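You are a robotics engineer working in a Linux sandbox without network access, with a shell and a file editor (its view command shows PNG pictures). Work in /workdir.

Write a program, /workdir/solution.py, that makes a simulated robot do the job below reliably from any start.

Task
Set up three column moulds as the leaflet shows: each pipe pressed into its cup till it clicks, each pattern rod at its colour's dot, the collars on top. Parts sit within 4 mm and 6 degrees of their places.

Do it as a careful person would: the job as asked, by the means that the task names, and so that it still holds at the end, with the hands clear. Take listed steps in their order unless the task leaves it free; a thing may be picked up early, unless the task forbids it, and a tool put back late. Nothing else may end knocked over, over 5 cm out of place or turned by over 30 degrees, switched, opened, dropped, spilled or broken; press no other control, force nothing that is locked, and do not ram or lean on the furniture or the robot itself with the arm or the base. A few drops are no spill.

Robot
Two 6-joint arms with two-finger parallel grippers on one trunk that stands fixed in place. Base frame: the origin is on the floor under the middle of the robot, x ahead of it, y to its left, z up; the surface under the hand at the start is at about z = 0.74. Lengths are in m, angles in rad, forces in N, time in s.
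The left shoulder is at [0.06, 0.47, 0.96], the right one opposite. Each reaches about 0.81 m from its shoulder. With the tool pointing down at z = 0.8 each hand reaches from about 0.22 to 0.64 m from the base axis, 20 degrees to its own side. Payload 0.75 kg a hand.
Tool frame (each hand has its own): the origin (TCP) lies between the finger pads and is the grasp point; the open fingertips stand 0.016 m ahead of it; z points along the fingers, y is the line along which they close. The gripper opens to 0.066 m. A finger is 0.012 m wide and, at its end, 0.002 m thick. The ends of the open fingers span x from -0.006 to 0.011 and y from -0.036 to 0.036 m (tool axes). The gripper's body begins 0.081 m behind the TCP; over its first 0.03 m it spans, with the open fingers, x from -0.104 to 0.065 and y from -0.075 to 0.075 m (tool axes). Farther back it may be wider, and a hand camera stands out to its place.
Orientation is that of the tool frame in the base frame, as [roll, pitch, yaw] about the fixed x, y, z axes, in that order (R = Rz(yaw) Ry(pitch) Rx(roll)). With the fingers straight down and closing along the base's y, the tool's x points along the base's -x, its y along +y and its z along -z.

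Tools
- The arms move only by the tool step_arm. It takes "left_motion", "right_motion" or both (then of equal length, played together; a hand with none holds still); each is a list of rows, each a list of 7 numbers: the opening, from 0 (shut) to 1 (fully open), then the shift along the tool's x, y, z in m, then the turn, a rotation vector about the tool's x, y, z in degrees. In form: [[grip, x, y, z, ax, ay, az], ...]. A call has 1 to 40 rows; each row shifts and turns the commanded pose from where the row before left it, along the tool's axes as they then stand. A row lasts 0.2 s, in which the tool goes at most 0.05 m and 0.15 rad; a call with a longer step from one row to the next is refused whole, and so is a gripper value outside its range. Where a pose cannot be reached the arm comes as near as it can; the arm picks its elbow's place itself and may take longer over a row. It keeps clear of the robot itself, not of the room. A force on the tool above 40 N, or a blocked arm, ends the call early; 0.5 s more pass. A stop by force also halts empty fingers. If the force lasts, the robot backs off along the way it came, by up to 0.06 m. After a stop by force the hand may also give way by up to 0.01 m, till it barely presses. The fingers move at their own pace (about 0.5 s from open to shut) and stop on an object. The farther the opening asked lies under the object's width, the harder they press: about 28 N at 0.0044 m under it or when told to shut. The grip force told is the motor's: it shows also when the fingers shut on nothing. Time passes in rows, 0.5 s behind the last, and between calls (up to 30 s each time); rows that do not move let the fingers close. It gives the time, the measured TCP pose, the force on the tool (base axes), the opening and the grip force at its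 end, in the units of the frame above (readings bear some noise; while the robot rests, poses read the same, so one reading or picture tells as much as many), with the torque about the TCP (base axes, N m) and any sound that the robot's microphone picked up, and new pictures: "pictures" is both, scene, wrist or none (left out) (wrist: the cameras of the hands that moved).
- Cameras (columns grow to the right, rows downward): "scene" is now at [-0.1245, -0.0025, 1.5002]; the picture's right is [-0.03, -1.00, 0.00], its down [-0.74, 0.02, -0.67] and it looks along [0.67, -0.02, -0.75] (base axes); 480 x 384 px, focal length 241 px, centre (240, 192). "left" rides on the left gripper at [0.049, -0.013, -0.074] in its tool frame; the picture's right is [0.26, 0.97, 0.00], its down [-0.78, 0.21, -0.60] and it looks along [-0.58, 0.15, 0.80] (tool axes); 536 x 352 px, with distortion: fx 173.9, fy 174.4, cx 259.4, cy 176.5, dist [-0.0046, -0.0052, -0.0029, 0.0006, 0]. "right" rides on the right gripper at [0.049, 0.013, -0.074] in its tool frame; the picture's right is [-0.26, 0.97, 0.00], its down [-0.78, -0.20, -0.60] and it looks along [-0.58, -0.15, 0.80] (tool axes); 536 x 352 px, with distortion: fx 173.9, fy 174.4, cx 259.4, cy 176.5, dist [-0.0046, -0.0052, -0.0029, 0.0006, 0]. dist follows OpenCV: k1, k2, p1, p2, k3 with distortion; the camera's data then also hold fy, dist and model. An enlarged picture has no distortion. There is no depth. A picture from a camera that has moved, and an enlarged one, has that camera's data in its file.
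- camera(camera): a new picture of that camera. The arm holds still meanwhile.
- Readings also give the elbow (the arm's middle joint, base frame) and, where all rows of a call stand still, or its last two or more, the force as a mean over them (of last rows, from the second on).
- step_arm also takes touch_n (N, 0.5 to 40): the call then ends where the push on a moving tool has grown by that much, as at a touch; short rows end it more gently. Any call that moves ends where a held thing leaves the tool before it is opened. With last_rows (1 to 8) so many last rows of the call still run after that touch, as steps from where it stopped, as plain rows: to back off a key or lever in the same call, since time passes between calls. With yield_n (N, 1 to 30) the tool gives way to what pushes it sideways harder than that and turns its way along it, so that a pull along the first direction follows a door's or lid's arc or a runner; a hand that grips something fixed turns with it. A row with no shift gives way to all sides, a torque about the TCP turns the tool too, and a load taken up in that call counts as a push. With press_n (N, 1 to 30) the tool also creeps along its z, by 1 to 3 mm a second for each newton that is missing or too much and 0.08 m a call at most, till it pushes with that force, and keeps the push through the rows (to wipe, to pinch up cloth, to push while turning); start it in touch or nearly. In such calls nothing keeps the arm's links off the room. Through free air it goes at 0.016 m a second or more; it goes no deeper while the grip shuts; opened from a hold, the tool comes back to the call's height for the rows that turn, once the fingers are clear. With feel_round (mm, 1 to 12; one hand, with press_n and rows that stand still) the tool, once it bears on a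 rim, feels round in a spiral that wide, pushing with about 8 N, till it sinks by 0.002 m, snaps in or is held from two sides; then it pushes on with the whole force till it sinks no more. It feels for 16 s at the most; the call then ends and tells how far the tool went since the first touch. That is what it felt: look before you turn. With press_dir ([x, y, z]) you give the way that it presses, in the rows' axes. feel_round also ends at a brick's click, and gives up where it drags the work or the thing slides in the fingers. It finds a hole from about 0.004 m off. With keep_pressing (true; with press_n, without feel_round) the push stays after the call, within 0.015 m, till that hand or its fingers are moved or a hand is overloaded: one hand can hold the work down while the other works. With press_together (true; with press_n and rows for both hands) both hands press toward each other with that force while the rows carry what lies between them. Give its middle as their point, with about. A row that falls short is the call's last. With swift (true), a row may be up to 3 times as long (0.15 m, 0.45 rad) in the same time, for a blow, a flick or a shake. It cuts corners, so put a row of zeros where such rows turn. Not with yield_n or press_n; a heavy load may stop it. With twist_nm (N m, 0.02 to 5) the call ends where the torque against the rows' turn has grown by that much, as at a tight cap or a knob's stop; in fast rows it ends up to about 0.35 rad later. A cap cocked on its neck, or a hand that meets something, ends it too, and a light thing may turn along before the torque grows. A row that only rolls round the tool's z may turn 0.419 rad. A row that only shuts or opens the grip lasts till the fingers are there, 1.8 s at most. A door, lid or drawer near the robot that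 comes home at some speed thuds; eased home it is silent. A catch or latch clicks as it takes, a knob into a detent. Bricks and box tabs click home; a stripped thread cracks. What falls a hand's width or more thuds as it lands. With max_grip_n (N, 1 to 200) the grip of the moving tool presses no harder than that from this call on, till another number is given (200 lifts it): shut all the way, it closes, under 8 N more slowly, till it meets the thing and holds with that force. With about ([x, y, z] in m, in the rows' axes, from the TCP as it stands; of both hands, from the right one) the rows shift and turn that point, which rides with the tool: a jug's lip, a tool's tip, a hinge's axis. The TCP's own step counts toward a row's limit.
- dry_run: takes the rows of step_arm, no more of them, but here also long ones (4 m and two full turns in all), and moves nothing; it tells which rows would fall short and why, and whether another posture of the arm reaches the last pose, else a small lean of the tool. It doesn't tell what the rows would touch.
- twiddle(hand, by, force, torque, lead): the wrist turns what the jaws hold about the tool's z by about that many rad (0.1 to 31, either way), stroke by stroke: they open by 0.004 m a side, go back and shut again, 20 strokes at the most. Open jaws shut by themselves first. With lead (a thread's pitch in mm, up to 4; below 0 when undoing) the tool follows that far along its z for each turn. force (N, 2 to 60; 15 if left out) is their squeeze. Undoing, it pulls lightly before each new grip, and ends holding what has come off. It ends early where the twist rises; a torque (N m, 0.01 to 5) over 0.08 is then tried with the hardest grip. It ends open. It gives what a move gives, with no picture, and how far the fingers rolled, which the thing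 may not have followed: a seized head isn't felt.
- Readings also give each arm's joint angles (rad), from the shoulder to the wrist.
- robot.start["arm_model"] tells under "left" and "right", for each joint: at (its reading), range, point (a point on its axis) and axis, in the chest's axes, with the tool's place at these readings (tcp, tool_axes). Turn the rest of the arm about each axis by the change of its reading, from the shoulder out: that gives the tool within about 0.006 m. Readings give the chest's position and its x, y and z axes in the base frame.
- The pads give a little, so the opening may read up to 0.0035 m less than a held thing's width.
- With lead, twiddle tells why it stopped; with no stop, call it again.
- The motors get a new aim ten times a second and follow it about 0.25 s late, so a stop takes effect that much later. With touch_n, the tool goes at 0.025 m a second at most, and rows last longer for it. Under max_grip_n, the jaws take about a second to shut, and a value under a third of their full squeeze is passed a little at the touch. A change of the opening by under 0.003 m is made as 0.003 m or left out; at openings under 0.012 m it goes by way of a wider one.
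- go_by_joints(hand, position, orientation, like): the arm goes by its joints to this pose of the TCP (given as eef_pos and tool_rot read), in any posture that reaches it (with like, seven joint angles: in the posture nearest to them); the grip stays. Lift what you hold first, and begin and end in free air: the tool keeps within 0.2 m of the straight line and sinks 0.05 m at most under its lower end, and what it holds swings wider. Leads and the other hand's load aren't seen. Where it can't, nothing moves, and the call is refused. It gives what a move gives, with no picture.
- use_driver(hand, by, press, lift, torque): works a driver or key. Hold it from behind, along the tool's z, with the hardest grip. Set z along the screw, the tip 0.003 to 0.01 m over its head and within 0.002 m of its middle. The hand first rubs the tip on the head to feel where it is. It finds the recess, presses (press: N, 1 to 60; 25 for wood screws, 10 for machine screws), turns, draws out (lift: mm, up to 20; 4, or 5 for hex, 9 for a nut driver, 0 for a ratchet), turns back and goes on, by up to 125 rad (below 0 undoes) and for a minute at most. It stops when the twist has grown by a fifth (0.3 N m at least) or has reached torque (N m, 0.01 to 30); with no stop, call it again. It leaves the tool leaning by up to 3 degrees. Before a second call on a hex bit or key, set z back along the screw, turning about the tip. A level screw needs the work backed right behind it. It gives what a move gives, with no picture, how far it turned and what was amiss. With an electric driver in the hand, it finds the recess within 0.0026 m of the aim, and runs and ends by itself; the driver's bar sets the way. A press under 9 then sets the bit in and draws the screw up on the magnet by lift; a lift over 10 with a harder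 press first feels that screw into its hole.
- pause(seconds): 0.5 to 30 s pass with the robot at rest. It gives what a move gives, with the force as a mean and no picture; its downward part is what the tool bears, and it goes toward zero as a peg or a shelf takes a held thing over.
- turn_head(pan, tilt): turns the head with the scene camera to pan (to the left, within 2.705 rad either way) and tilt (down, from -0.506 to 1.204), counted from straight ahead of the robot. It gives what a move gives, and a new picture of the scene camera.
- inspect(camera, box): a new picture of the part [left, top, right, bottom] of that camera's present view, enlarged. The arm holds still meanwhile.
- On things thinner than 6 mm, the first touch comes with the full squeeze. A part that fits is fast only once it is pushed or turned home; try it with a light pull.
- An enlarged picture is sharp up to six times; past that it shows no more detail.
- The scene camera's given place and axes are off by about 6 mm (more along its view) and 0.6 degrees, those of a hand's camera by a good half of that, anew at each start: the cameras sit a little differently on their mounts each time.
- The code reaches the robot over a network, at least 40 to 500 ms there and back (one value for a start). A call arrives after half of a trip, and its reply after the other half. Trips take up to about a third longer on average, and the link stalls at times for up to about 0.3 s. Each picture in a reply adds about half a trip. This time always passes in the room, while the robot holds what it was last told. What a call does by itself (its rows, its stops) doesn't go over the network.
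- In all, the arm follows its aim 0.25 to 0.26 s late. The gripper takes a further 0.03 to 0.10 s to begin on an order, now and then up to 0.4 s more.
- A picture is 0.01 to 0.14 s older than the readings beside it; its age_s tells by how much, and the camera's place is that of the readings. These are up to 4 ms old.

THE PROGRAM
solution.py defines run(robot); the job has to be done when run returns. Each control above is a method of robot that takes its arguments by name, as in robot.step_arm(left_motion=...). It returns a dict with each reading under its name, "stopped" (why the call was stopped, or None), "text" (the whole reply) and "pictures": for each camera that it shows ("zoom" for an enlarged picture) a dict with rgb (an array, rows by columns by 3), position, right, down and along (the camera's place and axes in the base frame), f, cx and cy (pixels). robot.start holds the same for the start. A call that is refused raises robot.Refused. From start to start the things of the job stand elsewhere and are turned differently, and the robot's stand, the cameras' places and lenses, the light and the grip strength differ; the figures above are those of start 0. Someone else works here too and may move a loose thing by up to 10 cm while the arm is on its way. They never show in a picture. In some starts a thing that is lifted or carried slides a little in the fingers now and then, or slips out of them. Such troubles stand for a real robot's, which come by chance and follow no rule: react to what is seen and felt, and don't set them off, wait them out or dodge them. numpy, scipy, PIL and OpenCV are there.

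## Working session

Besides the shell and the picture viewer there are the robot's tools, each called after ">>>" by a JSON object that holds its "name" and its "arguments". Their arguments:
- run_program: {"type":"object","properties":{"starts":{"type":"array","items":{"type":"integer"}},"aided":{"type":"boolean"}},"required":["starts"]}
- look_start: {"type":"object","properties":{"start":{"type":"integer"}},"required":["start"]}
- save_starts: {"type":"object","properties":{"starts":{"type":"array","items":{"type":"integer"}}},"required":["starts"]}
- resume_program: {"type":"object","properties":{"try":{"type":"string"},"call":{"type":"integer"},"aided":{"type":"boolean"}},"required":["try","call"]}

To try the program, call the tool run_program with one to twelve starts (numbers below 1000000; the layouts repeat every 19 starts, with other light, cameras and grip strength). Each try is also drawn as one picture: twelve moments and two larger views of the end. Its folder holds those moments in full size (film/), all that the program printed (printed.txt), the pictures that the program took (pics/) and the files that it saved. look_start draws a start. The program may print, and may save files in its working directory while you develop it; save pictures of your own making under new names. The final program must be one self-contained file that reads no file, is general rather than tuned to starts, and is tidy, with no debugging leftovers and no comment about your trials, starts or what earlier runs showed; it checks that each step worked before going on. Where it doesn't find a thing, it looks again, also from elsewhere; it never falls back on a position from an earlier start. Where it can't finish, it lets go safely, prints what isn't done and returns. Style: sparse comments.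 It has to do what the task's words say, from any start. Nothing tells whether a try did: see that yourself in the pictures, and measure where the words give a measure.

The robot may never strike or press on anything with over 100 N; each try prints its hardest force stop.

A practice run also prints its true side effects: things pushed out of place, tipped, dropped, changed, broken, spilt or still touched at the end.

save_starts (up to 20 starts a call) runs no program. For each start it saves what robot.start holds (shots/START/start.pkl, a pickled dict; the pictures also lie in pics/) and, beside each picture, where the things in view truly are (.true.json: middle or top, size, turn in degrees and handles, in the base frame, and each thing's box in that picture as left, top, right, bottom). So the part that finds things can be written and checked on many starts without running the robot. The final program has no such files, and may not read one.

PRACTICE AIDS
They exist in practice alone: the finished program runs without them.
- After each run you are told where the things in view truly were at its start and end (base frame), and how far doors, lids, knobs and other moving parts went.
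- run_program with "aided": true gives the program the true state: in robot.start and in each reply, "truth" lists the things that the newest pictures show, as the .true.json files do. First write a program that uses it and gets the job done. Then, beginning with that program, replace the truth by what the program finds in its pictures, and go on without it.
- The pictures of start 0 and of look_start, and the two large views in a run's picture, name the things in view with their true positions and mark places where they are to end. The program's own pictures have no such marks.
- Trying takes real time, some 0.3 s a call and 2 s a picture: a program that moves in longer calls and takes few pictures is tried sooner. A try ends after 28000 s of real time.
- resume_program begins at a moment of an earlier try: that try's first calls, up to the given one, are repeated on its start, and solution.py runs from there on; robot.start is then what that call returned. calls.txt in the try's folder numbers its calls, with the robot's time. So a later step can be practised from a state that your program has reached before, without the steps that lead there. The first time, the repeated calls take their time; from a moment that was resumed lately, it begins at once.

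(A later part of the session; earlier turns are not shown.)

```bash
cd /workdir; cat src/d_vision.py src/e_arm.py
```

```text
# ---------------------------------------------------------------- pictures

def colour_mask(rgb, tint):
    """Pixels of a tint, in a picture scaled so that the table is (1, 1, 1)."""
    r, g, b = np.moveaxis(rgb, -1, 0)
    top, bottom = rgb.max(-1), rgb.min(-1)
    return {"dark": lambda: top < 0.55, "white": lambda: (bottom > 0.85) & (bottom > 0.8 * top) & (top > 1.05),
            "teal": lambda: (r < 0.7 * g) & (b < 1.1 * g) & (b > 0.6 * g), "wood": lambda: (b < 0.72 * r) & (g > 0.68 * r) & (r > 0.8),
            "red": lambda: np.maximum(g, b) < 0.6 * r, "blue": lambda: (r < 0.65 * b) & (g < 0.85 * b),
            "yellow": lambda: (b < 0.45 * r) & (g > 0.65 * r), "table": lambda: (bottom > 0.82 * top) & (bottom > 0.5) & (top < 1.3)}[tint]()


def sample(image, uv, method=cv2.INTER_NEAREST):
    values = cv2.remap(image, uv.reshape(len(uv), -1, 2).astype(np.float32, copy=False), None, method)
    return values.reshape(uv.shape[:-1] + image.shape[2:])


def stitch(pictures):
    """One picture from enlarged parts of the same view."""
    f = pictures[0]["f"]
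    corners = np.vstack([(np.array([(0, 0), p["rgb"].shape[1::-1]]) - [p["cx"], p["cy"]]) * f / p["f"] for p in pictures])
    low, size = corners.min(0), np.ptp(corners, axis=0).astype(int)
    rgb = np.zeros((size[1], size[0], 3), np.uint8)
    for p in pictures:
        move = (0.5 - np.array([p["cx"], p["cy"]])) * f / p["f"] - low - 0.5
        cv2.warpAffine(p["rgb"], np.c_[np.eye(2) * f / p["f"], move], tuple(size), rgb, cv2.INTER_CUBIC, cv2.BORDER_TRANSPARENT)
    return {"rgb": rgb, "f": f, "cx": -low[0], "cy": -low[1]}


class View:
    def __init__(self, picture, camera):
        self.rgb, self.camera = picture["rgb"].astype(np.float32), camera
        self.size = np.array(self.rgb.shape[1::-1])
        self.focal = np.array([picture["f"], picture.get("fy", picture["f"])])
        self.centre = np.array([picture["cx"], picture["cy"]]) - 0.5
        self.dist = picture.get("dist")
        self.slopes = {}

    def pixels(self, points):
        x = points[..., :2] / np.maximum(points[..., 2:], 1e-3)
        if self.dist is not None:
            k1, k2, p1, p2 = self.dist[:4]
            r2 = np.minimum(x * x @ [[1], [1]], 4)
            x = x * (1 + k1 * r2 + k2 * r2 * r2 + x @ [[2 * p2], [2 * p1]]) + r2 * [p2, p1]
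        return x * self.focal + self.centre

    def project(self, points):
        return self.pixels(carry(inv(self.camera.pose), points))

    def holds(self, uv):
        return ((uv >= 4) & (uv <= self.size - 5)).all(-1)

    def hidden(self, points, solids, margin=1.5 * MM):
        eye, hidden = self.camera.pose[:3, 3], np.zeros(len(points), bool)
        for solid, T in solids:
            back = inv(T)
            hidden |= solid.hides(carry(back, eye), carry(back, points), margin)
        return hidden

    def match(self, uv, edges, blur):
        """How well the picture's slopes agree with the edges, for many placings uv of them."""
        if blur not in self.slopes:
            soft = cv2.GaussianBlur(self.rgb, (0, 0), blur) * blur / 8
            self.slopes[blur] = cv2.Sobel(soft, -1, 1, 0), cv2.Sobel(soft, -1, 0, 1)
        fall = sum(np.einsum("pec,ec->pe", sample(slope, uv), (-edges.tint * normal[:, None]).astype(np.float32))
                   for slope, normal in zip(self.slopes[blur], edges.normal.T))
        return 1.3 * (1 - 7 / (7 + np.maximum(fall, -edges.reverse * fall))).mean(1)

    def nearest_edges(self, edges, reach):
        """Offset along each normal to the best edge near by, and its contrast."""
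        steps = np.arange(-reach - 1, reach + 1.1, 0.5)
        across = edges.normal[:, ::-1] * [1, -1]
        line = edges.uv + steps[:, None, None] * edges.normal
        profile = sum(sample(self.rgb, line + k * across, cv2.INTER_CUBIC) for k in (-1, 0, 1)) / 3
        fall = np.einsum("sec,ec->se", profile[:-2] - profile[2:], edges.tint)
        fall = np.maximum(fall, -edges.reverse * fall)
        steps, before, here, after = steps[2:-2], fall[:-2], fall[1:-1], fall[2:]
        peaks = np.where((here >= before) & (here > after), here, 0)
        best = (peaks * np.exp(-0.5 * (steps[:, None] / (reach + 0.5)) ** 2)).argmax(0), np.arange(len(edges.uv))
        bend = np.minimum(before - 2 * here + after, -1e-6)[best]
        return steps[best[0]] + np.clip(0.25 * (before - after)[best] / bend, -0.5, 0.5), peaks[best]


class Edges:
    """The edges that a shape at a pose would show in a view."""

    def __init__(self, view, shape, pose, solids=None):
        self.relative = T = inv(view.camera.pose) @ pose
        eye = inv(T)[:3, 3]
        rows = np.vstack(shape.edges(eye))
        self.whole = rows[:, 12].sum()
        if solids is not None:
            rows = rows[view.holds(view.pixels(carry(T, rows[:, :3]))) & ~view.hidden(carry(pose, rows[:, :3]), solids)]
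        self.points, self.inside, self.tint, self.main = rows[:, :3], rows[:, 6:9], rows[:, 9:12], rows[:, 12] > 0
        self.reverse = rows[:, 13].astype(np.float32) * (solids is not None)
        outward = unit(cross(self.points - eye, rows[:, 3:6]))
        outward *= np.sign(((self.points - self.inside) * outward).sum(1))[:, None]
        seen, flat = carry(T, self.points), outward @ T[:2, :3].T
        self.uv, self.normal = view.pixels(seen), unit(flat)
        self.scale = view.focal[0] / (np.maximum(seen[:, 2], 1e-3) * (norm(flat, axis=1) + 1e-9))
        self.motion = self.scale[:, None] * np.c_[outward, cross(self.points, outward)]

    def placings(self, view, twists, amounts):
        """The edges' pixels, to first order, for each row of amounts of the twists."""
        steps = twists[:, None, :3] + cross(twists[:, None, 3:], self.points)
        flow = (view.pixels(carry(self.relative, self.points + 1e-3 * steps)) - self.uv) * 1e3
        basis = np.vstack([flow.reshape(len(twists), -1), self.uv.ravel()]).astype(np.float32)
        return (np.c_[amounts, np.ones(len(amounts))].astype(np.float32) @ basis).reshape(len(amounts), -1, 2)


class Fit:
    """A shape fitted to a view, starting from a pose with the covariance `cov`."""

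    def __init__(self, view, shape, pose, cov, solids):
        self.quality = self.share = 0
        edges = Edges(view, shape, pose, solids)
        if edges.main.sum() < 12:
            return
        change = self.coarse(view, edges, cov)
        for reach in (4, 3, 2, 2):
            edges = Edges(view, shape, pose @ twist(change), solids)
            if edges.main.sum() < 12:
                return
            offset, contrast = view.nearest_edges(edges, reach)
            wanted, miss = offset + edges.motion @ change, offset
            for width in (1, 0.6, 0.4):
                weight = np.clip(contrast / 5 - 0.6, 0, 1) / (1 + (miss / (width * reach * 0.7)) ** 2) ** 2 / 0.5 ** 2
                self.information, self.pull = (edges.motion.T * weight) @ edges.motion, (edges.motion.T * weight) @ wanted
                change = cov @ np.linalg.solve(np.eye(6) + self.information @ cov, self.pull)
                miss = wanted - edges.motion @ change
        found = (contrast > 4) & (np.abs(miss) < np.clip(0.6 * MM * edges.scale, 0.8, 1.5))
        self.quality, self.share = found[edges.main].mean(), edges.main.sum() / edges.whole
        self.pose, self.change, self.edges, self.found, self.miss = pose @ twist(change), change, edges, found, miss
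        self.temper(view, shape)
        scaled = np.linalg.solve(np.eye(6) + self.information @ cov, self.pull)
        self.surprise = np.sqrt(max(scaled @ cov @ scaled, 0))

    @staticmethod
    def coarse(view, edges, cov):
        values, vectors = np.linalg.eigh(cov)
        root = vectors * np.sqrt(np.maximum(values, 0))
        _, sizes, modes = np.linalg.svd(edges.motion @ root / np.sqrt(len(edges.uv)), full_matrices=False)
        blur = 1.5 if sizes[0] < 5 else 3
        counts = np.minimum(np.round(3 * sizes[:3] / blur), (12, 10, 4)).astype(int)
        grid = np.array(list(product(*[np.linspace(-3, 3, 2 * n + 1) if n else [0] for n in counts])))
        twists = modes[:3] @ root.T
        score = view.match(edges.placings(view, twists, grid), edges, blur)
        return grid[np.argmax(score - 0.012 * (grid ** 2).sum(1))] @ twists

    def temper(self, view, shape):
        """Allow for errors that do not average out along the edges."""
        sight = inv(self.pose) @ view.camera.pose[:, 3] - [*shape.middle, 1]
        distance = norm(sight)
        error = 0.1 * MM + 0.1 * distance / view.focal[0]
        floor = spread(error / MM, error / shape.size / DEG, shift(*shape.middle))
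        floor[:3, :3] += np.outer(sight[:3], sight[:3]) * (error / shape.size) ** 2
        damping = inv(np.eye(6) + self.information @ floor)
        self.information, self.pull = damping @ self.information, damping @ self.pull


def candidates(view, shape, poses, mask, region, count=16):
    """The places on the table where the picture looks most like the shape in one of the poses."""
    step, side, found = 5 * MM, 20 if view.camera.pose[2, 3] > TABLE + 0.6 else 10, []
    tile = step * (np.array(list(product(range(side), range(side), [0]))) - [(side - 1) / 2, (side - 1) / 2, 0])
    for x, y in product(*[np.arange(low, high, side * step) + side * step / 2 for low, high in region]):
        if sample(mask, view.project(tile * (1 + 12 / side) + [x, y, TABLE + 0.01])).sum() < 3:
            continue
        for pose in shift(x, y) @ np.array(poses):
            edges = Edges(view, shape, pose)
            uv = edges.placings(view, np.c_[pose[:3, :3], np.zeros((3, 3))], tile)
            probes = np.flatnonzero(edges.main)[::5]
            rim, band = uv[:, probes], (edges.normal * edges.scale[:, None] * 3.5 * MM)[probes].astype(np.float32)
            likely = (sample(mask, rim - band) > sample(mask, rim + band)).mean(1) > 0.3
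            if likely.any():
                score = view.match(uv[likely], edges, 1.5 if np.median(edges.scale) * step < 3 else 3)
                found.append((score.max(), shift(*tile[likely][score.argmax()]) @ pose))
    chosen = []
    for score, pose in sorted(found, key=lambda entry: -entry[0]):
        if score > 0.3 and len(chosen) < count and all(
                norm(carry(pose - other, shape.middle)) > 0.025 or pose[:3, 2] @ other[:3, 2] < 0.8 for other in chosen):
            chosen.append(pose)
    return chosen
# ---------------------------------------------------------------- an arm: where it truly is, and how to move it

def camera_pose(picture):
    T = shift(*picture["position"])
    T[:3, :3] = Rotation.from_matrix(np.array([picture["right"], picture["down"], picture["along"]]).T).as_matrix()
    return T


STIFFNESS = np.array([80, 220, 300, 30, 80, 15])
SLACK, COUNT = 4e-3, 1.53e-3
PINCH = np.array([3, 0, 9]) * MM


def lag(q):
    """How far each joint sags past its command, and how far friction keeps it behind."""
    load = weight_torques(links(q))
    return (np.array([0, 0.8 + 2.75 * load[1], 8, 10 * load[3], 3.5, 0]) * 1e-3,
            np.array([4.7, 2.2 + 1.6 * abs(load[1]), 8, 2.3, 2.5, 4.4]) * 1e-3)


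class Arm:
    def __init__(self, robot, belief, name):
        self.robot, self.belief, self.name = robot, belief, name
        self.side = 1 if name == "left" else -1
        self.shoulder = shift(0.06, 0.47 * self.side, 0.96)
        self.base = Frame(belief, None, self.shoulder, spread(4, 0.2))
        # joint reading errors: six lasting ones, and six that change with the posture
        self.errors = np.zeros(12)
        self.index = belief.claim(self, np.diag(np.repeat([1.2 * DEG, SLACK], 6) ** 2))
        self.q = self.joints_in(robot.start)
        self.opening, self.grip, self.held, self.held_at = robot.start[name + "_opening"], 1.0, None, 0
        self.aim, self.sense, self.trim = self.q, np.zeros(6), np.zeros(6)
        mount = inv(self.pose) @ camera_pose(robot.start["pictures"][name])
        self.camera = Frame(belief, self, mount, spread((2.2, 2.2, 3), 0.3))

    def joints_in(self, reply):
        s = -self.side
        return np.delete(reply[self.name + "_joint angles"], 2) * [s, 1, 1, s, 1, s]

    def frames(self, q=None):
        return self.base.pose @ links((self.q if q is None else q) + self.errors[:6] + self.errors[6:])

    @property
    def pose(self):
        return self.frames()[6]

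    def joints_for(self, T):
        return solve_joints(inv(self.base.pose) @ T) - self.errors[:6] - self.errors[6:]

    def correct(self, change):
        self.errors = self.errors + change

    def jacobian(self):
        J = self.base.jacobian()
        J[:, self.index] = np.tile(joint_motions(self.frames(), np.zeros(3)), 2)
        return J

    def take_readings(self, reply):
        q = self.joints_in(reply)
        kept = np.exp(-np.abs(q - self.q).max() / 0.5)
        passing = np.arange(self.index.start + 6, self.index.stop)
        self.belief.transform(passing, kept * np.eye(len(self.belief.cov))[passing])
        self.belief.cov[passing, passing] += (1 - kept ** 2) * SLACK ** 2 + COUNT ** 2 / 4
        self.errors[6:] *= kept
        self.q, self.opening = q, reply[self.name + "_opening"]

    def solids(self, q=None):
        return arm_solids(self.frames(q), self.opening)

    def take_over(self):
        """Makes the robot's commanded pose a known one."""
        self.aim, self.sense, self.trim = self.q - lag(self.q)[0], np.zeros(6), np.zeros(6)
        T = self.shoulder @ links(self.aim)[6]
        angles = Rotation.from_matrix(T[:3, :3]).as_euler("xyz")
        with suppress(self.robot.Refused):
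            self.take_readings(self.robot.go_by_joints(hand=self.name, position=T[:3, 3].tolist(), orientation=angles.tolist()))

    def send(self, aims):
        """Commands joint angles, a row each."""
        rows = []
        for aim in aims:
            while True:
                step = untwist(inv(links(self.aim)[6]) @ links(aim)[6])
                part = 1 / np.ceil(max(norm(step[:3]) / 0.046, norm(step[3:]) / 0.14, 1))
                reached = self.aim + part * (aim - self.aim)
                step = untwist(inv(links(self.aim)[6]) @ links(reached)[6])
                rows.append([self.grip, *step[:3].tolist(), *(step[3:] / DEG).tolist()])
                self.aim = reached
                if part == 1:
                    break
        rows.append([self.grip] + [0] * 6)
        for first in range(0, len(rows), 40):
            reply = self.robot.step_arm(**{self.name + "_motion": rows[first:first + 40]})
            self.take_readings(reply)
            if self.held and any(sound in str(reply.get("heard")) for sound in ("snap", "click")):
                self.held.clicked = True
            if reply["stopped"]:
                self.take_over()
                raise Setback(str(reply["stopped"]).split(";")[0])
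            if self.has_lost():
                self.take_over()
                raise Setback(f"a {self.held.shape.name} slipped out of the fingers")

    def has_lost(self):
        return self.held and self.opening < 0.5 * self.held_at

    def lead(self, q):
        """The command that brings the joints to q against their sag and friction."""
        sag, friction = lag(q)
        return q - sag + friction * self.sense + self.trim

    def follow(self, path, stride=0.035, free=True):
        """Goes through joint angles; in free air it learns from how far it falls short."""
        aims, q = [], self.q
        for target in path:
            step = target - q
            self.sense = np.where(np.abs(step) > 0.3 * COUNT, np.sign(step), self.sense)
            count = 1 + int(max(norm(links(target)[6, :3, 3] - links(q)[6, :3, 3]) / stride, np.abs(step).max() / (4 * stride)))
            for k in range(1, count + 1):
                self.trim *= np.exp(-np.abs(step).max() / count / 0.4)
                aims.append(self.lead(q + step * k / count))
            q = target
        self.send(aims)
        if free:
            self.trim = np.clip(self.trim + 0.4 * (q - self.q), -0.012, 0.012)

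    def glide(self, *poses, stride=0.012, free=True):
        """Moves the tool along straight lines."""
        path = []
        for start, end in zip((self.pose, *poses), poses):
            step = untwist(inv(start) @ end)
            count = 1 + int(norm(step[:3]) / 0.03)
            path += [self.joints_for(start @ twist(step * k / count)) for k in range(1, count + 1)]
        self.follow(np.clip(path, LOW - 0.02, HIGH + 0.02), stride, free)

    def press(self, force):
        """Bears straight down for a moment, through the give of the joints."""
        frames = links(self.q)
        give = joint_motions(frames, carry(frames[6], PINCH))[:3].T @ (-force * UP) / STIFFNESS
        self.send([self.lead(self.q) + part * give for part in (0.4, 0.7, 0.9, 1, 1, 1, 1, 0.4, 0)])

    def set_grip(self, opening):
        self.grip = float(np.clip(opening / FULL_OPENING, 0, 1))
        self.send([self.aim] * 2)
```

```bash
cd /workdir; cat src/f_world.py
```

```text
# ---------------------------------------------------------------- the things on the table

WORKSPACE = ((0.2, 0.84), (-0.76, 0.58))


def lying_spread(shape, pose, millimetres, degrees):
    """Covariance of a thing that rests on the table."""
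    about = inv(pose) @ shift(*carry(pose, shape.middle))
    return spread((millimetres, millimetres, 0.15), (0.1, 0.1, degrees), about)


class Thing(Frame):
    def __init__(self, belief, shape):
        super().__init__(belief, None, np.eye(4), np.zeros((6, 6)))
        self.shape, self.slot = shape, None
        self.known = self.hunted = self.clicked = False
        self.moves = self.doubts = self.fittings = 0

    @property
    def middle(self):
        return carry(self.pose, self.shape.middle)

    def solids(self):
        return [(solid, self.pose) for solid in self.shape.solids]

    def lay(self, pose, cov):
        self.known, self.slot, self.doubts = True, None, 0
        self.put(None, pose, cov)

    def lose(self):
        self.known, self.hunted, self.slot = False, False, None
        self.put(None, self.pose, 0)


class World:
    def __init__(self, robot):
        self.robot, self.belief = robot, Belief()
        self.head = Frame(self.belief, None, camera_pose(robot.start["pictures"]["scene"]), np.zeros((6, 6)))
        self.eye = Frame(self.belief, self.head, np.eye(4), spread((4, 4, 7), 0.4))
        self.arms = [Arm(robot, self.belief, name) for name in ("left", "right")]
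        self.board = Thing(self.belief, board_shape())
        self.dots, self.clutter, self.ghosts = (), np.zeros((0, 3)), []
        self.parts = [Thing(self.belief, shape) for shape in RODS + 3 * [COLLAR] + 3 * [CUP] + 3 * [PIPE]]

    def things(self, but=()):
        return [thing for thing in [self.board] + self.parts if thing.known and thing not in but]

    def missing(self):
        return [thing for thing in [self.board] + self.parts if not thing.known]

    def seated(self, slot, name):
        return next((thing for thing in self.things() if thing.slot == slot and thing.shape.name == name), None)

    def seat(self, slot, shape):
        return self.board.pose @ shift(*SLOTS[slot], PARTS[shape.name].seat)

    def slot_under(self, shape, pose):
        """The slot on whose axis a part stands, if any."""
        off = norm(SLOTS - carry(inv(self.board.pose) @ pose, shape.middle)[:2], axis=1)
        return int(off.argmin()) if self.board.known and off.min() < 0.012 and pose[2, 2] > 0.9 else None

    def sockets(self, slot, shape):
        """The things that a part in a slot sits in or on."""
        return [] if slot is None else [self.board] + [t for t in self.things() if t.slot == slot and t.shape.name != shape.name]

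    def has_room(self, shape, pose, overlap, but=()):
        points = np.vstack([carry(pose, shape.points), carry(pose, shape.middle)])
        return all(solid.distance(carry(inv(T), points)).min() > -overlap for thing in self.things(but) for solid, T in thing.solids())

    def screens(self, view, but=()):
        """The solids that can hide something in a view."""
        solids = [solid for thing in self.things(but) for solid in thing.solids()]
        for arm in self.arms:
            own = view.camera is arm.camera
            solids += finger_solids(arm.pose, arm.opening) if own else arm.solids()
        return solids

    def fit_to(self, view, thing, slack=0):
        J, screens = thing.jacobian_from(view.camera), self.screens(view, [thing])
        if thing.shape is CUP and self.board.known:
            screens += [(RECESS_SHADOW, self.board.pose @ shift(*slot)) for slot in SLOTS]
        return Fit(view, thing.shape, thing.pose, J @ self.belief.cov @ J.T + slack, screens)

    def track(self, view, thing):
        """Corrects the estimate by a thing's edges. True: seen, False: not there, None: can't tell."""
        for again in (False, True):
            fit = self.fit_to(view, thing)
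            if fit.share < 0.2 or np.median(fit.edges.scale) * thing.shape.size < 7:
                return None
            if fit.quality < 0.55 or fit.surprise > 5 or fit.share < 0.45 and (fit.quality < 0.7 or fit.surprise > 3.5):
                return False if fit.share > 0.5 else None
            before = self.belief.cov.copy()
            self.belief.update(thing.jacobian_from(view.camera), fit.information, fit.pull)
            if again or norm(fit.change[3:5]) < 1.5 * DEG:
                return True
            self.belief.cov = before

    def follow_shift(self, view, thing, slacks):
        """Tracks a thing that may have shifted; a wider slack has to explain the picture clearly better."""
        best = -np.inf, slacks[0]
        for rank, slack in enumerate(slacks):
            fit = self.fit_to(view, thing, slack)
            if fit.share > 0.2 and (rank == 0 or fit.quality > 0.7):
                score = fit.quality - 0.1 * rank - 0.05 * max(fit.surprise - 2.5, 0)
                best = (score, slack) if score > best[0] else best
            if best[0] > 0.9 - 0.1 * rank:
                break
        thing.loosen(best[1])
        return self.track(view, thing)

    def check_mount(self, view, arm):
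        shape = Shape("fingers", "dark", lambda eye: finger_edges(eye, arm.opening), [],
                      np.array([(0, -0.033, 0), (0, 0.033, 0.016)]))
        J = adjoint(inv(arm.pose)) @ (arm.jacobian() - arm.camera.jacobian())
        fit = Fit(view, shape, arm.pose, J @ self.belief.cov @ J.T, [])
        if fit.quality > 0.7:
            self.belief.update(J, fit.information, fit.pull)
        return fit.quality > 0.7

    def table_scaled(self, view):
        spots = np.array(list(product(np.arange(0.28, 0.66, 0.01), np.arange(-0.5, 0.3, 0.01), [TABLE])))
        uv = view.project(spots)
        colours = sample(view.rgb, uv)[view.holds(uv) & ~view.hidden(spots, self.screens(view))]
        return cv2.blur(view.rgb, (3, 3)) / (np.median(colours, axis=0) if len(colours) else 100)

    def search(self, view):
        """Looks for all that is not known, first at rest on the table, then however it may have fallen."""
        rgb = self.table_scaled(view)
        for fallen, least in ((False, 0.85), (True, 0.68)):
            for thing in self.missing():
                shape, fits = thing.shape, []
                mask = self.unexplained(view, rgb, shape)
                for pose, cov in self.guesses(view, mask, shape, fallen and shape.leans):
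                    J = adjoint(inv(pose)) @ view.camera.jacobian()
                    fit = Fit(view, shape, pose, J @ self.belief.cov @ J.T + cov, self.screens(view))
                    if fit.share > 0.4 and fit.quality > least and self.is_credible(view, mask, shape, fit):
                        fits.append(fit)
                if fits:
                    best = max(fits, key=lambda fit: fit.quality + 0.2 * fit.share - 0.02 * fit.surprise)
                    thing.lay(*self.placed(shape, best.pose))
                    thing.known = bool(self.track(view, thing))
                if self.board.known and not self.dots:
                    self.read_dots(view, rgb)

    def unexplained(self, view, rgb, shape):
        """Pixels of a shape's tint that do not belong to known things of that shape."""
        mask = colour_mask(rgb, shape.tint).astype(np.float32)
        for other in self.things():
            uv = view.project(carry(other.pose, shape.points))
            if other.shape is shape and view.holds(uv).any():
                cv2.fillConvexPoly(mask, cv2.convexHull(uv.astype(np.int32)), 0)
        return mask

    def guesses(self, view, mask, shape, fallen):
        for pose in candidates(view, shape, sum(shape.rests, shape.leans if fallen else []), mask, WORKSPACE):
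            sight = unit(view.camera.pose[:3, 3] - carry(pose, shape.middle))
            nearer = (shift(*sight * by) @ pose for by in np.arange(0, 0.15 if fallen else 0.004, 0.005))
            pose = next((T for T in nearer if self.has_room(shape, T, 4 * MM)), None)
            if pose is not None:
                yield self.placed(shape, pose)
        for slot in range(3) if self.board.known else ():
            if not self.seated(slot, shape.name):
                yield self.placed(shape, self.seat(slot, shape))

    def placed(self, shape, pose):
        """A pose and its covariance: a thing rests on the table, unless it touches another."""
        if not shape.leans or self.has_room(shape, pose, -8 * MM):
            pose = settled(shape, pose)
            return pose, lying_spread(shape, pose, 3, 4)
        return pose, spread(5, 6, shift(*shape.middle))

    def is_credible(self, view, mask, shape, fit):
        edges, middle = fit.edges, carry(fit.pose, shape.middle)
        tinted = sample(mask, (edges.uv - edges.normal * edges.scale[:, None] * 2.5 * MM)[edges.main]).mean()
        sight = np.linspace(middle, view.camera.pose[:3, 3], 150)
        return (tinted > (0.6 if shape.tint not in ("white", "wood") else 0.35)
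                and cKDTree(self.clutter).query(sight)[0].min() > 0.013
                and self.has_room(shape, fit.pose, 6 * MM, self.sockets(self.slot_under(shape, fit.pose), shape))
                and sum(norm(middle - ghost) < 0.012 for ghost in self.ghosts) < 3)

    def read_dots(self, view, rgb):
        seen = sample(rgb, view.project(carry(self.board.pose, np.c_[DOTS, np.full(3, BOARD_TOP)])))
        self.dots = max(permutations(COLOURS), key=lambda order: (unit(seen) * [TINTS[colour] for colour in order]).sum())
        self.board.shape = board_shape(self.dots)

    def map_clutter(self, view):
        """Whatever else is not bare table: low in front, and a wall that leans back from where the leaflets stand."""
        xs, ys = np.arange(0.26, 0.9, 0.012), np.arange(-0.85, 0.65, 0.012)
        cells = np.array(list(product(xs, ys, [TABLE])))
        uv, rgb = view.project(cells), self.table_scaled(view)
        seen = view.holds(uv) & ~view.hidden(cells, self.screens(view), 10 * MM)
        bare = sample(colour_mask(rgb, "table").astype(np.float32), uv) > 0
        ahead = (cells[:, 0] > self.board.middle[0] + 0.08) & (np.abs(cells[:, 1] - self.board.middle[1]) < 0.1)
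        covered = (seen & ~bare & ahead).reshape(len(xs), -1)
        foot = np.median(xs[covered.argmax(0)][covered.any(0)]) if covered.any() else xs[-1]
        taken = (seen & ~bare).reshape(len(xs), -1).astype(np.uint8)
        taken = cv2.morphologyEx(taken, cv2.MORPH_OPEN, np.ones((2, 2), np.uint8)) > 0
        low = cells[(taken & (xs < foot + 0.03)[:, None]).ravel()] + [0, 0, 0.03]
        behind = taken & ((xs > foot) & (xs < foot + 0.13))[:, None]
        wall = np.c_[xs[behind.argmax(0)] - 0.012, ys, np.full(len(ys), TABLE)][behind.sum(0) > 2]
        self.clutter = np.vstack([low] + [wall + [0.45 * z, 0, z] for z in np.arange(0, 0.29, 0.02)])


def settled(shape, pose):
    """The pose at rest on the table that is nearest to an estimate."""
    rest = min((poses[0] for poses in shape.rests), key=lambda T: abs(T[2, 2] - pose[2, 2]))
    axis = 2 if abs(rest[2, 2]) < 0.7 else 0
    rest = turn(2, np.arctan2(pose[1, axis], pose[0, axis]) - np.arctan2(rest[1, axis], rest[0, axis])) @ rest
    return shift(*carry(pose - rest, shape.middle)[:2]) @ rest
```

```bash
cd /workdir; cat src/g_plan.py
```

```text
# ---------------------------------------------------------------- grasps and paths

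class Part:
    """How a kind of part is held and fitted. Heights are in mm over the board's foot, or over the part's own."""

    def __init__(self, gape, grips, tilt, spare_grips, seat, mouth, clear):
        self.gape, self.seat, self.mouth, self.clear = np.array([gape, seat, mouth, clear]) * MM
        self.holds = list(product(grips, range(0, tilt + 1, 10)))
        self.spare_holds = list(product(spare_grips, range(-165, 181, 15)))


PARTS = {"cup": Part(66, [17], 50, [17], seat=11.5, mouth=18.5, clear=18.5),
         "pipe": Part(62, [40, 55, 70, 85], 80, [25, 50], seat=16.5, mouth=33.5, clear=33.5),
         "rod": Part(36, [127], 80, [40, 70, 100, 127], seat=16.5, mouth=116.5, clear=116.5),
         "collar": Part(66, [19], 50, [17], seat=107, mouth=116.5, clear=156.5)}
SPINS = turn(2, np.arange(0, 360, 5) * DEG)
END_OVER_END = shift(z=0.1) @ turn(1, np.pi)
MARGIN = 0.028


@lru_cache(None)
def holds_of(shape, spare):
    """Poses of the tool in a part's frame; the spare ones serve only to move or turn it on the table."""
    part = PARTS[shape.name]
    holds = [shift(z=height * MM) @ turn(1, np.pi - tilt * DEG) @ shift(*-PINCH)
             for height, tilt in part.holds + (part.spare_holds if spare else [])]
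    return [hold for hold in holds if gap([(solid, hold) for solid in HAND_BODY], shape.points) > 12 * MM]


def strain(q):
    room = np.minimum(q - LOW, HIGH - q)
    cost = (1 - np.clip(room / [0.3, 0.12, 0.4, 0.4, 0.45, 0.3], 0, 1)) ** 2 @ [1, 1.5, 2.5, 1, 1.5, 1]
    return np.where(room.min(-1) > 0, cost + 0.12 * q[..., 3] ** 2 + 0.06 * q[..., 5] ** 2, np.inf)


def gap(solids, points):
    near = points[norm(points - solids[0][1][:3, 3], axis=1) < 0.33]
    return min(solid.distance(carry(inv(T), near)).min() for solid, T in solids) if len(near) else 1.0


def headroom(solids):
    """Height over the table and over the robot's own platform."""
    corners = np.vstack([carry(T, solid.corners) for solid, T in solids])
    return np.minimum(corners[:, 2] - TABLE, np.maximum(corners[:, 0] - 0.2, corners[:, 2] - 0.84)).min()


def cloud(things):
    return np.vstack([np.zeros((0, 3))] + [carry(thing.pose, thing.shape.points) for thing in things])


class Site:
    """A place where a part is picked up or put down, with what stands around it."""

    def __init__(self, world, thing, pose, slot=None):
        part = PARTS[thing.shape.name]
        snug = world.sockets(slot, thing.shape)
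        self.pose, self.slot, self.gape, self.clutter = pose, slot, part.gape, world.clutter
        self.poses = pose @ (np.vstack([SPINS, END_OVER_END @ SPINS]) if thing.shape is PIPE and pose[2, 2] < 0.9 else SPINS)
        self.rise = 0.025 if slot is None else part.clear - part.seat + 0.01
        self.others, self.snug = cloud(world.things([thing, *snug])), cloud(snug)
        self.best = {}

    def stance(self, arm, hold):
        """The cost and the tool pose of the best way round to hold the part here."""
        key = arm, hold.tobytes()
        if key not in self.best:
            tools = self.poses @ hold
            lowest = (tools[:, 2, :3] @ HAND_CORNERS.T).min(1) + tools[:, 2, 3]
            tools = tools[(np.abs(tools[:, 2, 1]) < 0.6) & (lowest > TABLE)]
            q = arm.joints_for(tools)
            costs = np.maximum(strain(q), strain(arm.joints_for(shift(z=self.rise + 0.015) @ tools)))
            costs += 3 * tools[:, 2, 1] ** 2 + 0.2 * (1 + tools[:, 2, 2])
            best = np.inf, None
            for i in np.argsort(costs):
                if costs[i] >= best[0]:
                    break
                cost = costs[i] + self.crowding(arm_solids(arm.frames(q[i]), self.gape)[:-1])
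                best = (cost, tools[i]) if cost < best[0] else best
            self.best[key] = best
        return self.best[key]

    def crowding(self, solids):
        tips = headroom(solids[:2])
        room = min(headroom(solids[2:]), gap(solids, self.others), gap(solids[4:], self.snug))
        if tips < -2 * MM or room < 3 * MM:
            return np.inf
        return (4 * max(0, 1 - room / 0.022) ** 2 + 0.7 * max(0, 1 - gap(solids, self.clutter) / 0.015) ** 2
                + 0.4 * max(0, 1 - tips / 0.003))


def fitting_cost(arm, shape, hold):
    """A part is fitted best with an upright hand whose camera sees its lower end."""
    seen = carry(inv(hold @ arm.camera.local), circle(16) * 0.024)
    out = np.clip((np.abs(seen[:, 1]) / seen[:, 2] - 0.85) / 0.15, 0, 1).mean()
    return 1.5 * out + 1 + hold[2, 2]


def free_sites(world, thing, poses, count):
    """Places on bare table, near both shoulders and well apart from everything."""
    spots = np.array(list(product(np.arange(0.28, 0.6, 0.015), np.arange(-0.5, 0.4, 0.015))))
    taken = cKDTree(np.vstack([cloud(world.things([thing])), world.clutter])[:, :2])
    room = taken.query(spots)[0]
    reach = np.hypot(spots[:, 0] - 0.06, np.abs(spots[:, 1]) + 0.47)
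    chosen = []
    for i in np.argsort(np.maximum(reach, 0.56) - 1.5 * np.minimum(room, 0.085)):
        if room[i] > 0.045 and len(chosen) < count and all(norm(spots[i] - other) > 0.5 / count for other in chosen):
            chosen.append(spots[i])
    poses = [shift(*spot) @ pose for spot, pose in product(chosen, poses)]
    return [Site(world, thing, pose) for pose in poses if taken.query(carry(pose, thing.shape.points)[:, :2])[0].min() > 0.015]


def cheapest(world, thing, source, targets, bound=np.inf):
    """(cost, arm, hold, target) of the best move from a site; each target comes with the cost that is left from it."""
    best = bound, None, None, None
    for left, target in sorted(targets, key=lambda entry: entry[0]):
        fitted = target.slot is not None
        spare = not fitted and (target.pose[2, 2] < 0.9 or source.pose[2, 2] < 0.9 and thing.moves > 0)
        for arm, hold in product(world.arms, holds_of(thing.shape, spare)):
            cost = left + (fitting_cost(arm, thing.shape, hold) if fitted else 0)
            for site in (source, target):
                if cost < best[0]:
                    cost += site.stance(arm, hold)[0]
            best = (cost, arm, hold, target) if cost < best[0] else best
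    return best


def plan_move(world, things, slot):
    """The next move toward filling a slot, if need be by way of the table, standing or lying."""
    best, move = np.inf, None
    routes = [(thing, Site(world, thing, thing.pose, world.slot_under(thing.shape, thing.pose)),
               [(0, Site(world, thing, world.seat(slot, thing.shape), slot))]) for thing in things]
    for rest, good_enough in ((None, 0), (0, 2), (1, 10)):
        for thing, source, targets in routes if best > good_enough else ():
            if rest in range(len(thing.shape.rests)):
                poses = thing.shape.rests[rest][::2]
                targets += [(cheapest(world, thing, spot, targets, best)[0] + 1.5, spot)
                            for spot in free_sites(world, thing, poses, (10, 4)[rest])]
            cost, arm, hold, target = cheapest(world, thing, source, targets, best)
            if cost < best:
                best, move = cost, (thing, arm, hold, source, target)
    return move


class Flight:
    """The way of a hand, and of what it holds, from where it is to a tool pose."""

    def __init__(self, world, arm):
        self.arm, self.points, self.clutter = arm, cloud(world.things([arm.held])), world.clutter
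        self.unseen = 0.13 if world.missing() else 0

    def solids(self, q):
        frames, held = self.arm.frames(q), self.arm.held
        load = [(solid, frames[6] @ held.local) for solid in held.shape.solids] if held else []
        return arm_solids(frames, self.arm.opening)[:-1] + load

    def room(self, q):
        solids = self.solids(q)
        height = headroom(solids)
        return min(max(height + 0.008 - self.unseen, min(height, 0.01)), gap(solids, self.points), gap(solids, self.clutter) + 0.01)

    def raised(self, T, level):
        heights = np.linspace(T[2, 3], level, 1 + int(np.ceil(max(level - T[2, 3], 0) / 0.04)))
        return [np.clip(self.arm.joints_for(shift(z=z - T[2, 3]) @ T), LOW, HIGH) for z in heights]

    def leg(self, start, end):
        """The clearance, the way up and the way down of a crossing on the lowest level that is clear."""
        best = -np.inf, None, None
        for level in np.arange(min(start[2, 3], end[2, 3]), 1.16, 0.03):
            up, down, least = self.raised(start, level), self.raised(end, level)[::-1], MARGIN
            for q in between(up[-1], down[0]):
                least = min(least, self.room(q))
                if least <= best[0]:
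                    break
            best = (least, up, down) if least > best[0] + 0.001 else best
            if least >= MARGIN:
                break
        return best

    def exposure(self, path):
        """How far and how high the held part goes, counted more over other things and near the clutter."""
        held = self.arm.held
        poses = [self.arm.frames(q)[6] @ held.local for a, b in zip(path, path[1:]) for q in between(a, b)]
        middles = np.array([carry(T, held.shape.middle) for T in poses])
        heights = np.array([carry(T, held.shape.points)[:, 2].min() - TABLE for T in poses])
        above = (cKDTree(self.points[:, :2]).query(middles[:, :2])[0] < 0.035) | (cKDTree(self.clutter).query(middles)[0] < 0.11)
        return norm(np.diff(middles, axis=0), axis=1) @ (0.03 + heights + 0.15 * above)[1:]

    def to(self, goal):
        """Joint angles to go through. A held part stays low and goes round things where it can."""
        least, up, down = self.leg(self.arm.pose, goal)
        ways = [(least, up + down)]
        for spot in np.vstack([circle(8) * 0.11, circle(6) * 0.2]) if self.arm.held else ():
            via = shift(*spot) @ shift(z=0.03 - headroom(self.solids(down[-1]))) @ goal
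            q = self.arm.joints_for(via)
            if strain(q) < 3 and self.room(q) >= MARGIN:
                first, rise, there = self.leg(self.arm.pose, via)
                second, climb, descent = self.leg(self.arm.frames(there[0])[6], goal)
                ways.append((min(first, second), rise + climb + descent))
        least, path = min(ways, key=lambda way: self.exposure(way[1]) - 5 * way[0]) if self.arm.held else ways[0]
        if least < 0.003:
            raise Setback("no clear way")
        return path[1:]


def between(a, b):
    return np.linspace(a, b, 3 + int(np.abs(b - a) @ [0.6, 0.5, 0.4, 0.15, 0.25, 0.08] / 0.02))
```

```bash
cd /workdir; cat src/h_job.py
```

```text
# ---------------------------------------------------------------- the job

LOOK_OUTS = [(0.3, 0.1), (0.5, 0.2), (0.3, 0.4), (0.52, 0.45)]


def station(arm, x, y, z):
    """A tool pose that points down, headed away from the shoulder."""
    return shift(x, y, z) @ turn(2, np.arctan2(y - arm.shoulder[1, 3], x - arm.shoulder[0, 3])) @ turn(1, np.pi)


def aligned(tool, local, foot, axis=UP):
    """The tool pose near `tool` in which a held part has its foot on a point and lies along an axis."""
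    held = (tool @ local)[:3, 2]
    tool = twist(np.r_[0, 0, 0, unit(cross(held, axis)) * angle(held, axis)]) @ tool
    return shift(*foot - (tool @ local)[:3, 3]) @ tool


def over(arm, thing, tool, margin):
    """The tool pose from which the open fingers slide round a thing to `tool`."""
    up = unit(UP - tool[:3, 1] * tool[2, 1])
    tips = carry(tool, np.array([(-0.002, 0, 0.016), (0.008, 0, 0.016)]))
    return shift(*up * ((cloud([thing]) @ up).max() - (tips @ up).min() + margin)) @ tool


def slips(local):
    """Covariances of a part that slides and swings between the pads, from hardly to far."""
    pinch = inv(local) @ shift(*PINCH)
    return [spread(np.array([1, 0.1, 1]) * slide, np.array([0.1, 1, 0.1]) * swing, pinch)
            for slide, swing in ((0.1, 0.25), (1.5, 3), (5, 12))]


def shoves(thing):
    return [lying_spread(thing.shape, thing.pose, slide, swing) for slide, swing in ((0.1, 0.1), (3, 3), (8, 8))]


class Job(World):
    def __init__(self, robot):
        super().__init__(robot)
        picture = robot.turn_head(pan=-0.1, tilt=0.86)["pictures"]["scene"]
        self.head.local, self.scene, self.checked = camera_pose(picture), View(picture, self.eye), False

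    # ---- looking

    def enlarged(self, left, top, zoom):
        size = self.scene.size / zoom
        corner = np.clip([left, top], 0, self.scene.size - size)
        return self.robot.inspect(camera="scene", box=np.r_[corner, corner + size].astype(int).tolist())["pictures"]["zoom"]

    def overview(self):
        uv = self.scene.project(np.array(list(product(*WORKSPACE, (TABLE, TABLE + 0.14)))))
        low, high, tile = np.maximum(uv.min(0), 0), np.minimum(uv.max(0), self.scene.size), self.scene.size / 3
        starts = [np.linspace(a, b - size, int(np.ceil((b - a) / (size - 3)))) for a, b, size in zip(low, high, tile)]
        return View(stitch([self.enlarged(left, top, 3) for left, top in product(*starts)]), self.eye)

    def close_up(self, point):
        return View(self.enlarged(*self.scene.project(point[None])[0] - self.scene.size / 12, 6), self.eye)

    def hand_view(self, arm):
        view = View(self.robot.camera(camera=arm.name)["pictures"][arm.name], arm.camera)
        if not arm.held:
            self.check_mount(view, arm)
        return view

    def scan(self, view, focus=None):
        """Corrects all estimates by a picture, the clearest evidence first. Returns whether the thing in focus was seen."""
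        pipes = [thing.pose[:3, 3] for thing in self.things() if thing.shape is PIPE]
        fits = {thing: self.fit_to(view, thing) for thing in self.things()
                if thing.shape is not CUP or all(norm(foot - thing.pose[:3, 3]) > 0.023 for foot in pipes)}
        seen = {}
        for thing in sorted(fits, key=lambda thing: -fits[thing].share * fits[thing].quality ** 2):
            if fits[thing].share < 0.1 and thing is not focus:
                continue
            if thing.parent in self.arms:
                seen[thing] = self.follow_shift(view, thing, slips(thing.local))
            elif thing is focus and thing.slot is None:
                seen[thing] = self.follow_shift(view, thing, shoves(thing))
            else:
                seen[thing] = self.track(view, thing)
            thing.doubts = 0 if seen[thing] else thing.doubts + (seen[thing] is False)
        return seen.get(focus)

    def look(self, arm, focus=None):
        return self.scan(self.hand_view(arm), focus)

    def watch(self, arm, thing):
        """Measures a part against what is round it, from the hand and from the head."""
        return {self.look(arm, thing), self.scan(self.close_up(thing.pose[:3, 3]), thing)}

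    def loose(self):
        return [thing for thing in self.things([self.board]) if thing.slot is None and thing.parent not in self.arms]

    def survey(self):
        view = self.overview()
        self.scan(view)
        for thing in self.loose():
            if thing.doubts:
                thing.lose()
        self.search(view)
        for slot in range(3):
            top = next(filter(None, [self.seated(slot, name) for name in reversed(PARTS)]), None)
            if top and top.doubts and not self.missing() and self.scan(self.close_up(top.middle), top) is False:
                top.lose()
                self.search(view)

    def hunt(self):
        """Looks for what is missing: from the head with the arms out of the way, then from the hands."""
        for arm in self.arms:
            self.park(arm)
        self.survey()
        for arm, (x, y) in product(self.arms[::-1], LOOK_OUTS):
            if self.missing() and not arm.held:
                self.travel(arm, station(arm, x, y * arm.side, 1.0))
                view = self.hand_view(arm)
                self.scan(view)
                self.search(view)
        for thing in self.missing():
            thing.hunted = True

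    # ---- moving

    def park(self, arm):
        goal = station(arm, 0.27, 0.6 * arm.side, 1.05)
        if norm(goal[:3, 3] - arm.pose[:3, 3]) > 0.06:
            arm.follow(Flight(self, arm).to(goal))

    def travel(self, arm, goal):
        self.park(self.arms[arm is self.arms[0]])
        arm.follow(Flight(self, arm).to(goal))

    def sight(self, arm, thing):
        if not (self.look(arm, thing) or self.scan(self.close_up(thing.middle), thing) or thing.doubts == 0):
            self.ghosts.append(thing.middle)
            thing.lose()
            raise Setback(f"a {thing.shape.name} is not where it was")

    def reach(self, arm, thing, goal):
        """Brings the open hand to the pose goal(), till the pictures agree."""
        for _ in range(3):
            arm.glide(goal())
            self.sight(arm, thing)
            miss = untwist(inv(arm.pose @ shift(*PINCH)) @ goal() @ shift(*PINCH))
            if (np.abs(miss) < np.r_[2.5 * MM, 1.7 * MM, 2.5 * MM, [2 * DEG] * 3]).all():
                return

    def pick(self, arm, thing, site, hold):
        part, tool = PARTS[thing.shape.name], site.stance(arm, hold)[1]
        width = thing.shape.width(carry(hold, PINCH)[2])
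        sunk = max(0, 2.5 * MM - headroom(finger_solids(tool, part.gape)[:2]))
        hold = inv(thing.pose) @ tool @ shift(z=-sunk / max(-tool[2, 2], 0.5))
        arm.grip = part.gape / FULL_OPENING
        self.travel(arm, over(arm, thing, thing.pose @ hold, 0.035))
        thing.doubts += 1
        self.sight(arm, thing)
        if norm(carry(thing.pose - site.pose, thing.shape.middle)) > 0.015 or angle(thing.pose[:3, 2], site.pose[:3, 2]) > 9 * DEG:
            raise Setback(f"a {thing.shape.name} lies otherwise than it seemed")
        self.reach(arm, thing, lambda: over(arm, thing, thing.pose @ hold, 0.008))
        self.reach(arm, thing, lambda: thing.pose @ hold)
        arm.set_grip(0)
        if not max(width - 5 * MM, 1 * MM) < arm.opening < width + 2.5 * MM:
            arm.set_grip(part.gape)
            self.ghosts.append(thing.middle)
            thing.lose()
            raise Setback(f"the fingers missed a {thing.shape.name}")
        local = inv(arm.pose) @ thing.pose
        if thing.shape is PIPE and local[2, 2] > 0:
            local = local @ END_OVER_END
        pinch = shift(*PINCH)
        local = pinch @ twist(np.r_[0, 0, 0, cross(local[:3, 2], unit(local[:3, 2] * [1, 0, 1]))]) @ inv(pinch) @ local
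        local[1, 3] = 0
        thing.put(arm, local, spread((1.5, 0.5, 1.5), (0.6, 2.5, 0.6), inv(local) @ pinch))
        arm.held, arm.held_at, thing.moves = thing, arm.opening, thing.moves + 1

    def lift(self, arm, rise):
        arm.glide(shift(z=rise) @ arm.pose)
        self.look(arm)

    def stance(self, arm, site):
        tool = site.stance(arm, inv(arm.held.local))[1]
        if tool is None:
            raise Setback(f"a {arm.held.shape.name} is badly held")
        return tool

    def bring(self, arm, tool):
        self.travel(arm, shift(z=0.022) @ tool)
        self.watch(arm, arm.held)

    def line_up(self, arm, foot, tolerance, axis=UP):
        """Brings the held part to the point foot(), till the pictures agree."""
        thing = arm.held
        for _ in range(4):
            arm.glide(aligned(arm.pose, thing.local, foot(), axis))
            self.watch(arm, thing)
            if norm((foot() - thing.pose[:3, 3]) * [1, 1, 0.5]) < tolerance and angle(thing.pose[:3, 2], axis) < 2 * DEG:
                return

    def release(self, arm, parent, local, cov):
        thing, arm.held = arm.held, None
        thing.put(parent, local, cov)
        arm.set_grip(PARTS[thing.shape.name].gape)
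        self.look(arm, thing)
        arm.glide(over(arm, thing, arm.pose, 0.03))

    def set_down(self, arm, site):
        thing, tool = arm.held, self.stance(arm, site)
        axis, foot = (tool @ thing.local)[:3, 2:].T
        self.bring(arm, tool)
        if any(other.doubts for other in self.loose()):
            self.survey()
        if not self.has_room(thing.shape, site.pose, -0.01, [thing]):
            raise Setback("the place is taken")
        self.line_up(arm, lambda: foot + 0.006 * UP, 5 * MM, axis)
        arm.glide(aligned(arm.pose, thing.local, np.r_[thing.pose[:2, 3], foot[2] - 2 * MM], axis), free=False)
        self.look(arm)
        pose = settled(thing.shape, thing.pose)
        self.release(arm, None, pose, lying_spread(thing.shape, pose, 1.5, 1))

    def put_aside(self, arm):
        thing, slot = arm.held, self.slot_under(arm.held.shape, arm.held.pose)
        self.lift(arm, 0.01 if slot is None else max(PARTS[thing.shape.name].clear - self.height(thing), 0) + 0.01)
        hold = inv(thing.local)
        for poses in thing.shape.rests:
            sites = free_sites(self, thing, poses[::3], 10)
            site = min(sites, key=lambda site: site.stance(arm, hold)[0] + 3 * norm(site.pose[:3, 3] - thing.middle), default=None)
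            if site and site.stance(arm, hold)[1] is not None:
                return self.set_down(arm, site)
        self.let_go(arm)

    def let_go(self, arm):
        """Lowers the held part onto whatever lies below it."""
        thing, flight = arm.held, Flight(self, arm)
        way = (shift(z=-depth) @ arm.pose for depth in np.arange(0, 0.5, 0.004))
        with suppress(Setback):
            arm.glide(next(tool for tool in way if flight.room(arm.joints_for(tool)) < 0.008), free=False)
        self.release(arm, None, thing.pose, spread(3, 3))
        thing.lose()

    # ---- the moulds

    def axis_point(self, slot, height, names=("pipe", "cup")):
        """The point at a height on the axis of what already stands in a slot."""
        point = carry(self.board.pose, np.r_[SLOTS[slot], height])
        socket = next(filter(None, [self.seated(slot, name) for name in names]), None)
        if socket:
            point[:2] = carry(socket.pose, (height - PARTS[socket.shape.name].seat) * UP)[:2]
        return point

    def height(self, thing):
        return carry(inv(self.board.pose), thing.pose[:3, 3])[2]

    def unsettle(self, slot):
        """What stands in a slot has play in it, and leans with what touches it."""
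        socket = self.seated(slot, "pipe") or self.seated(slot, "cup")
        if socket:
            socket.loosen(spread((0.4, 0.4, 0), (0.6, 0.6, 0)))

    def lower(self, arm, slot, level, stride):
        """Lets the held part down on a slot's axis. Returns how far it sank."""
        before = self.height(arm.held)
        arm.glide(*[aligned(arm.pose, arm.held.local, self.axis_point(slot, z)) for z in (before - 1 * MM, level)],
                  stride=stride, free=False)
        self.unsettle(slot)
        self.watch(arm, arm.held)
        return before - self.height(arm.held)

    def enter(self, arm, slot):
        thing, part = arm.held, PARTS[arm.held.shape.name]
        for _ in range(6):
            self.line_up(arm, lambda: self.axis_point(slot, part.mouth + 7 * MM), 2.5 * MM)
            self.lower(arm, slot, max(part.seat - 2 * MM, part.mouth - 9 * MM), 0.004)
            if self.height(thing) < part.mouth - 3.5 * MM:
                return
        raise Setback(f"a {thing.shape.name} did not go in")

    def fit(self, arm, source, target):
        thing, part, slot = arm.held, PARTS[arm.held.shape.name], target.slot
        if source.slot != slot or self.height(thing) > part.mouth - 3.5 * MM:
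            self.lift(arm, source.rise)
            self.bring(arm, aligned(self.stance(arm, target), thing.local, self.axis_point(slot, part.clear)))
            if part.clear > part.mouth:
                self.line_up(arm, lambda: self.axis_point(slot, part.clear + 6 * MM, ["rod"]), 3 * MM)
            self.enter(arm, slot)
        while self.height(thing) > part.seat + 3 * MM:
            if self.lower(arm, slot, max(part.seat - 1 * MM, self.height(thing) - 0.04), 0.008) < 1.5 * MM:
                break
        if self.height(thing) > part.seat + min(0.6 * (part.mouth - part.seat), 0.01):
            raise Setback(f"a {thing.shape.name} is stuck")
        for force in (12, 16, 20, 24, 28) if thing.shape is PIPE else ():
            if not thing.clicked:
                with suppress(Setback):
                    arm.press(force)
        foot = carry(inv(self.board.pose), self.axis_point(slot, part.seat))
        self.unsettle(slot)
        thing.slot, thing.fittings = slot, thing.fittings + 1
        self.release(arm, self.board, shift(*foot), spread((0.8, 0.8, 0.7), 0.7))
        if self.watch(arm, thing) - {None} == {False}:
            thing.lose()
            raise Setback(f"a {thing.shape.name} does not sit in its place")
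        if thing.shape is PIPE and not thing.clicked and thing.fittings < 3:
            thing.slot = None
            raise Setback("a pipe did not click")

    def open_steps(self):
        """The places to fill, in the leaflet's order and from the farthest, each with the parts that suit it."""
        def distance(slot):
            return min(norm(self.axis_point(slot, 0, ()) - arm.shoulder[:3, 3]) for arm in self.arms)

        names = list(PARTS)
        for name, slot in product(names, sorted(range(3), key=distance, reverse=True)):
            if not self.seated(slot, name) and all(self.seated(slot, before) for before in names[:names.index(name)]):
                yield slot, [thing for thing in self.loose() if thing.shape.name == name
                             and (name != "rod" or thing.shape.tint == self.dots[slot])]

    def carry_out(self, thing, arm, hold, source, target):
        self.pick(arm, thing, source, hold)
        if target.slot is None:
            self.lift(arm, source.rise)
            self.set_down(arm, target)
        else:
            self.fit(arm, source, target)

    def advance(self):
        """Makes one move, or a last check of the table. Returns False once nothing is left to do."""
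        for arm in self.arms:
            if arm.held:
                self.put_aside(arm)
        if not all(thing.hunted for thing in self.missing()):
            self.hunt()
        elif any(thing.doubts > 1 for thing in self.loose()):
            self.survey()
            return True
        for slot, things in self.open_steps() if self.board.known else ():
            move = plan_move(self, [thing for thing in things if thing.moves], slot) or plan_move(self, things, slot)
            if move:
                self.checked = False
                self.carry_out(*move)
                return True
        if self.checked:
            return False
        self.checked = True
        self.hunt()
        return True

    def recover(self):
        for arm in self.arms:
            if arm.held:
                with suppress(Setback):
                    arm.set_grip(0)
            if arm.has_lost():
                thing, arm.held = arm.held, None
                thing.lose()

    def start(self):
        for arm in self.arms:
            arm.take_over()
        self.hunt()
        if not self.board.known:
            return
        for arm in self.arms:
            self.park(arm)
        self.map_clutter(self.overview())
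        for arm in self.arms:
            self.travel(arm, station(arm, 0.33, arm.side * max(arm.side * self.board.middle[1] + 0.15, 0.02), 1.0))
            self.look(arm)

    def finish(self):
        for arm, step in product(self.arms, (self.put_aside, self.let_go, self.park)):
            if arm.held or step == self.park:
                with suppress(Setback):
                    step(arm)
        for name, slot in product(PARTS, range(3)):
            thing = self.seated(slot, name)
            if not thing:
                print(f"not done: the {name} of mould {slot + 1} from the left is not in place")
            elif thing.shape is PIPE and not thing.clicked:
                print(f"not done: the pipe of mould {slot + 1} from the left has not clicked")

    def work(self):
        with suppress(Setback):
            self.start()
        setbacks = 0
        for _ in range(90):
            try:
                if setbacks > 20 or not self.advance():
                    break
            except (Setback, self.robot.Refused) as why:
                print("setback:", why)
                setbacks += 1
                self.recover()
        self.finish()


def run(robot):
    Job(robot).work()
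```

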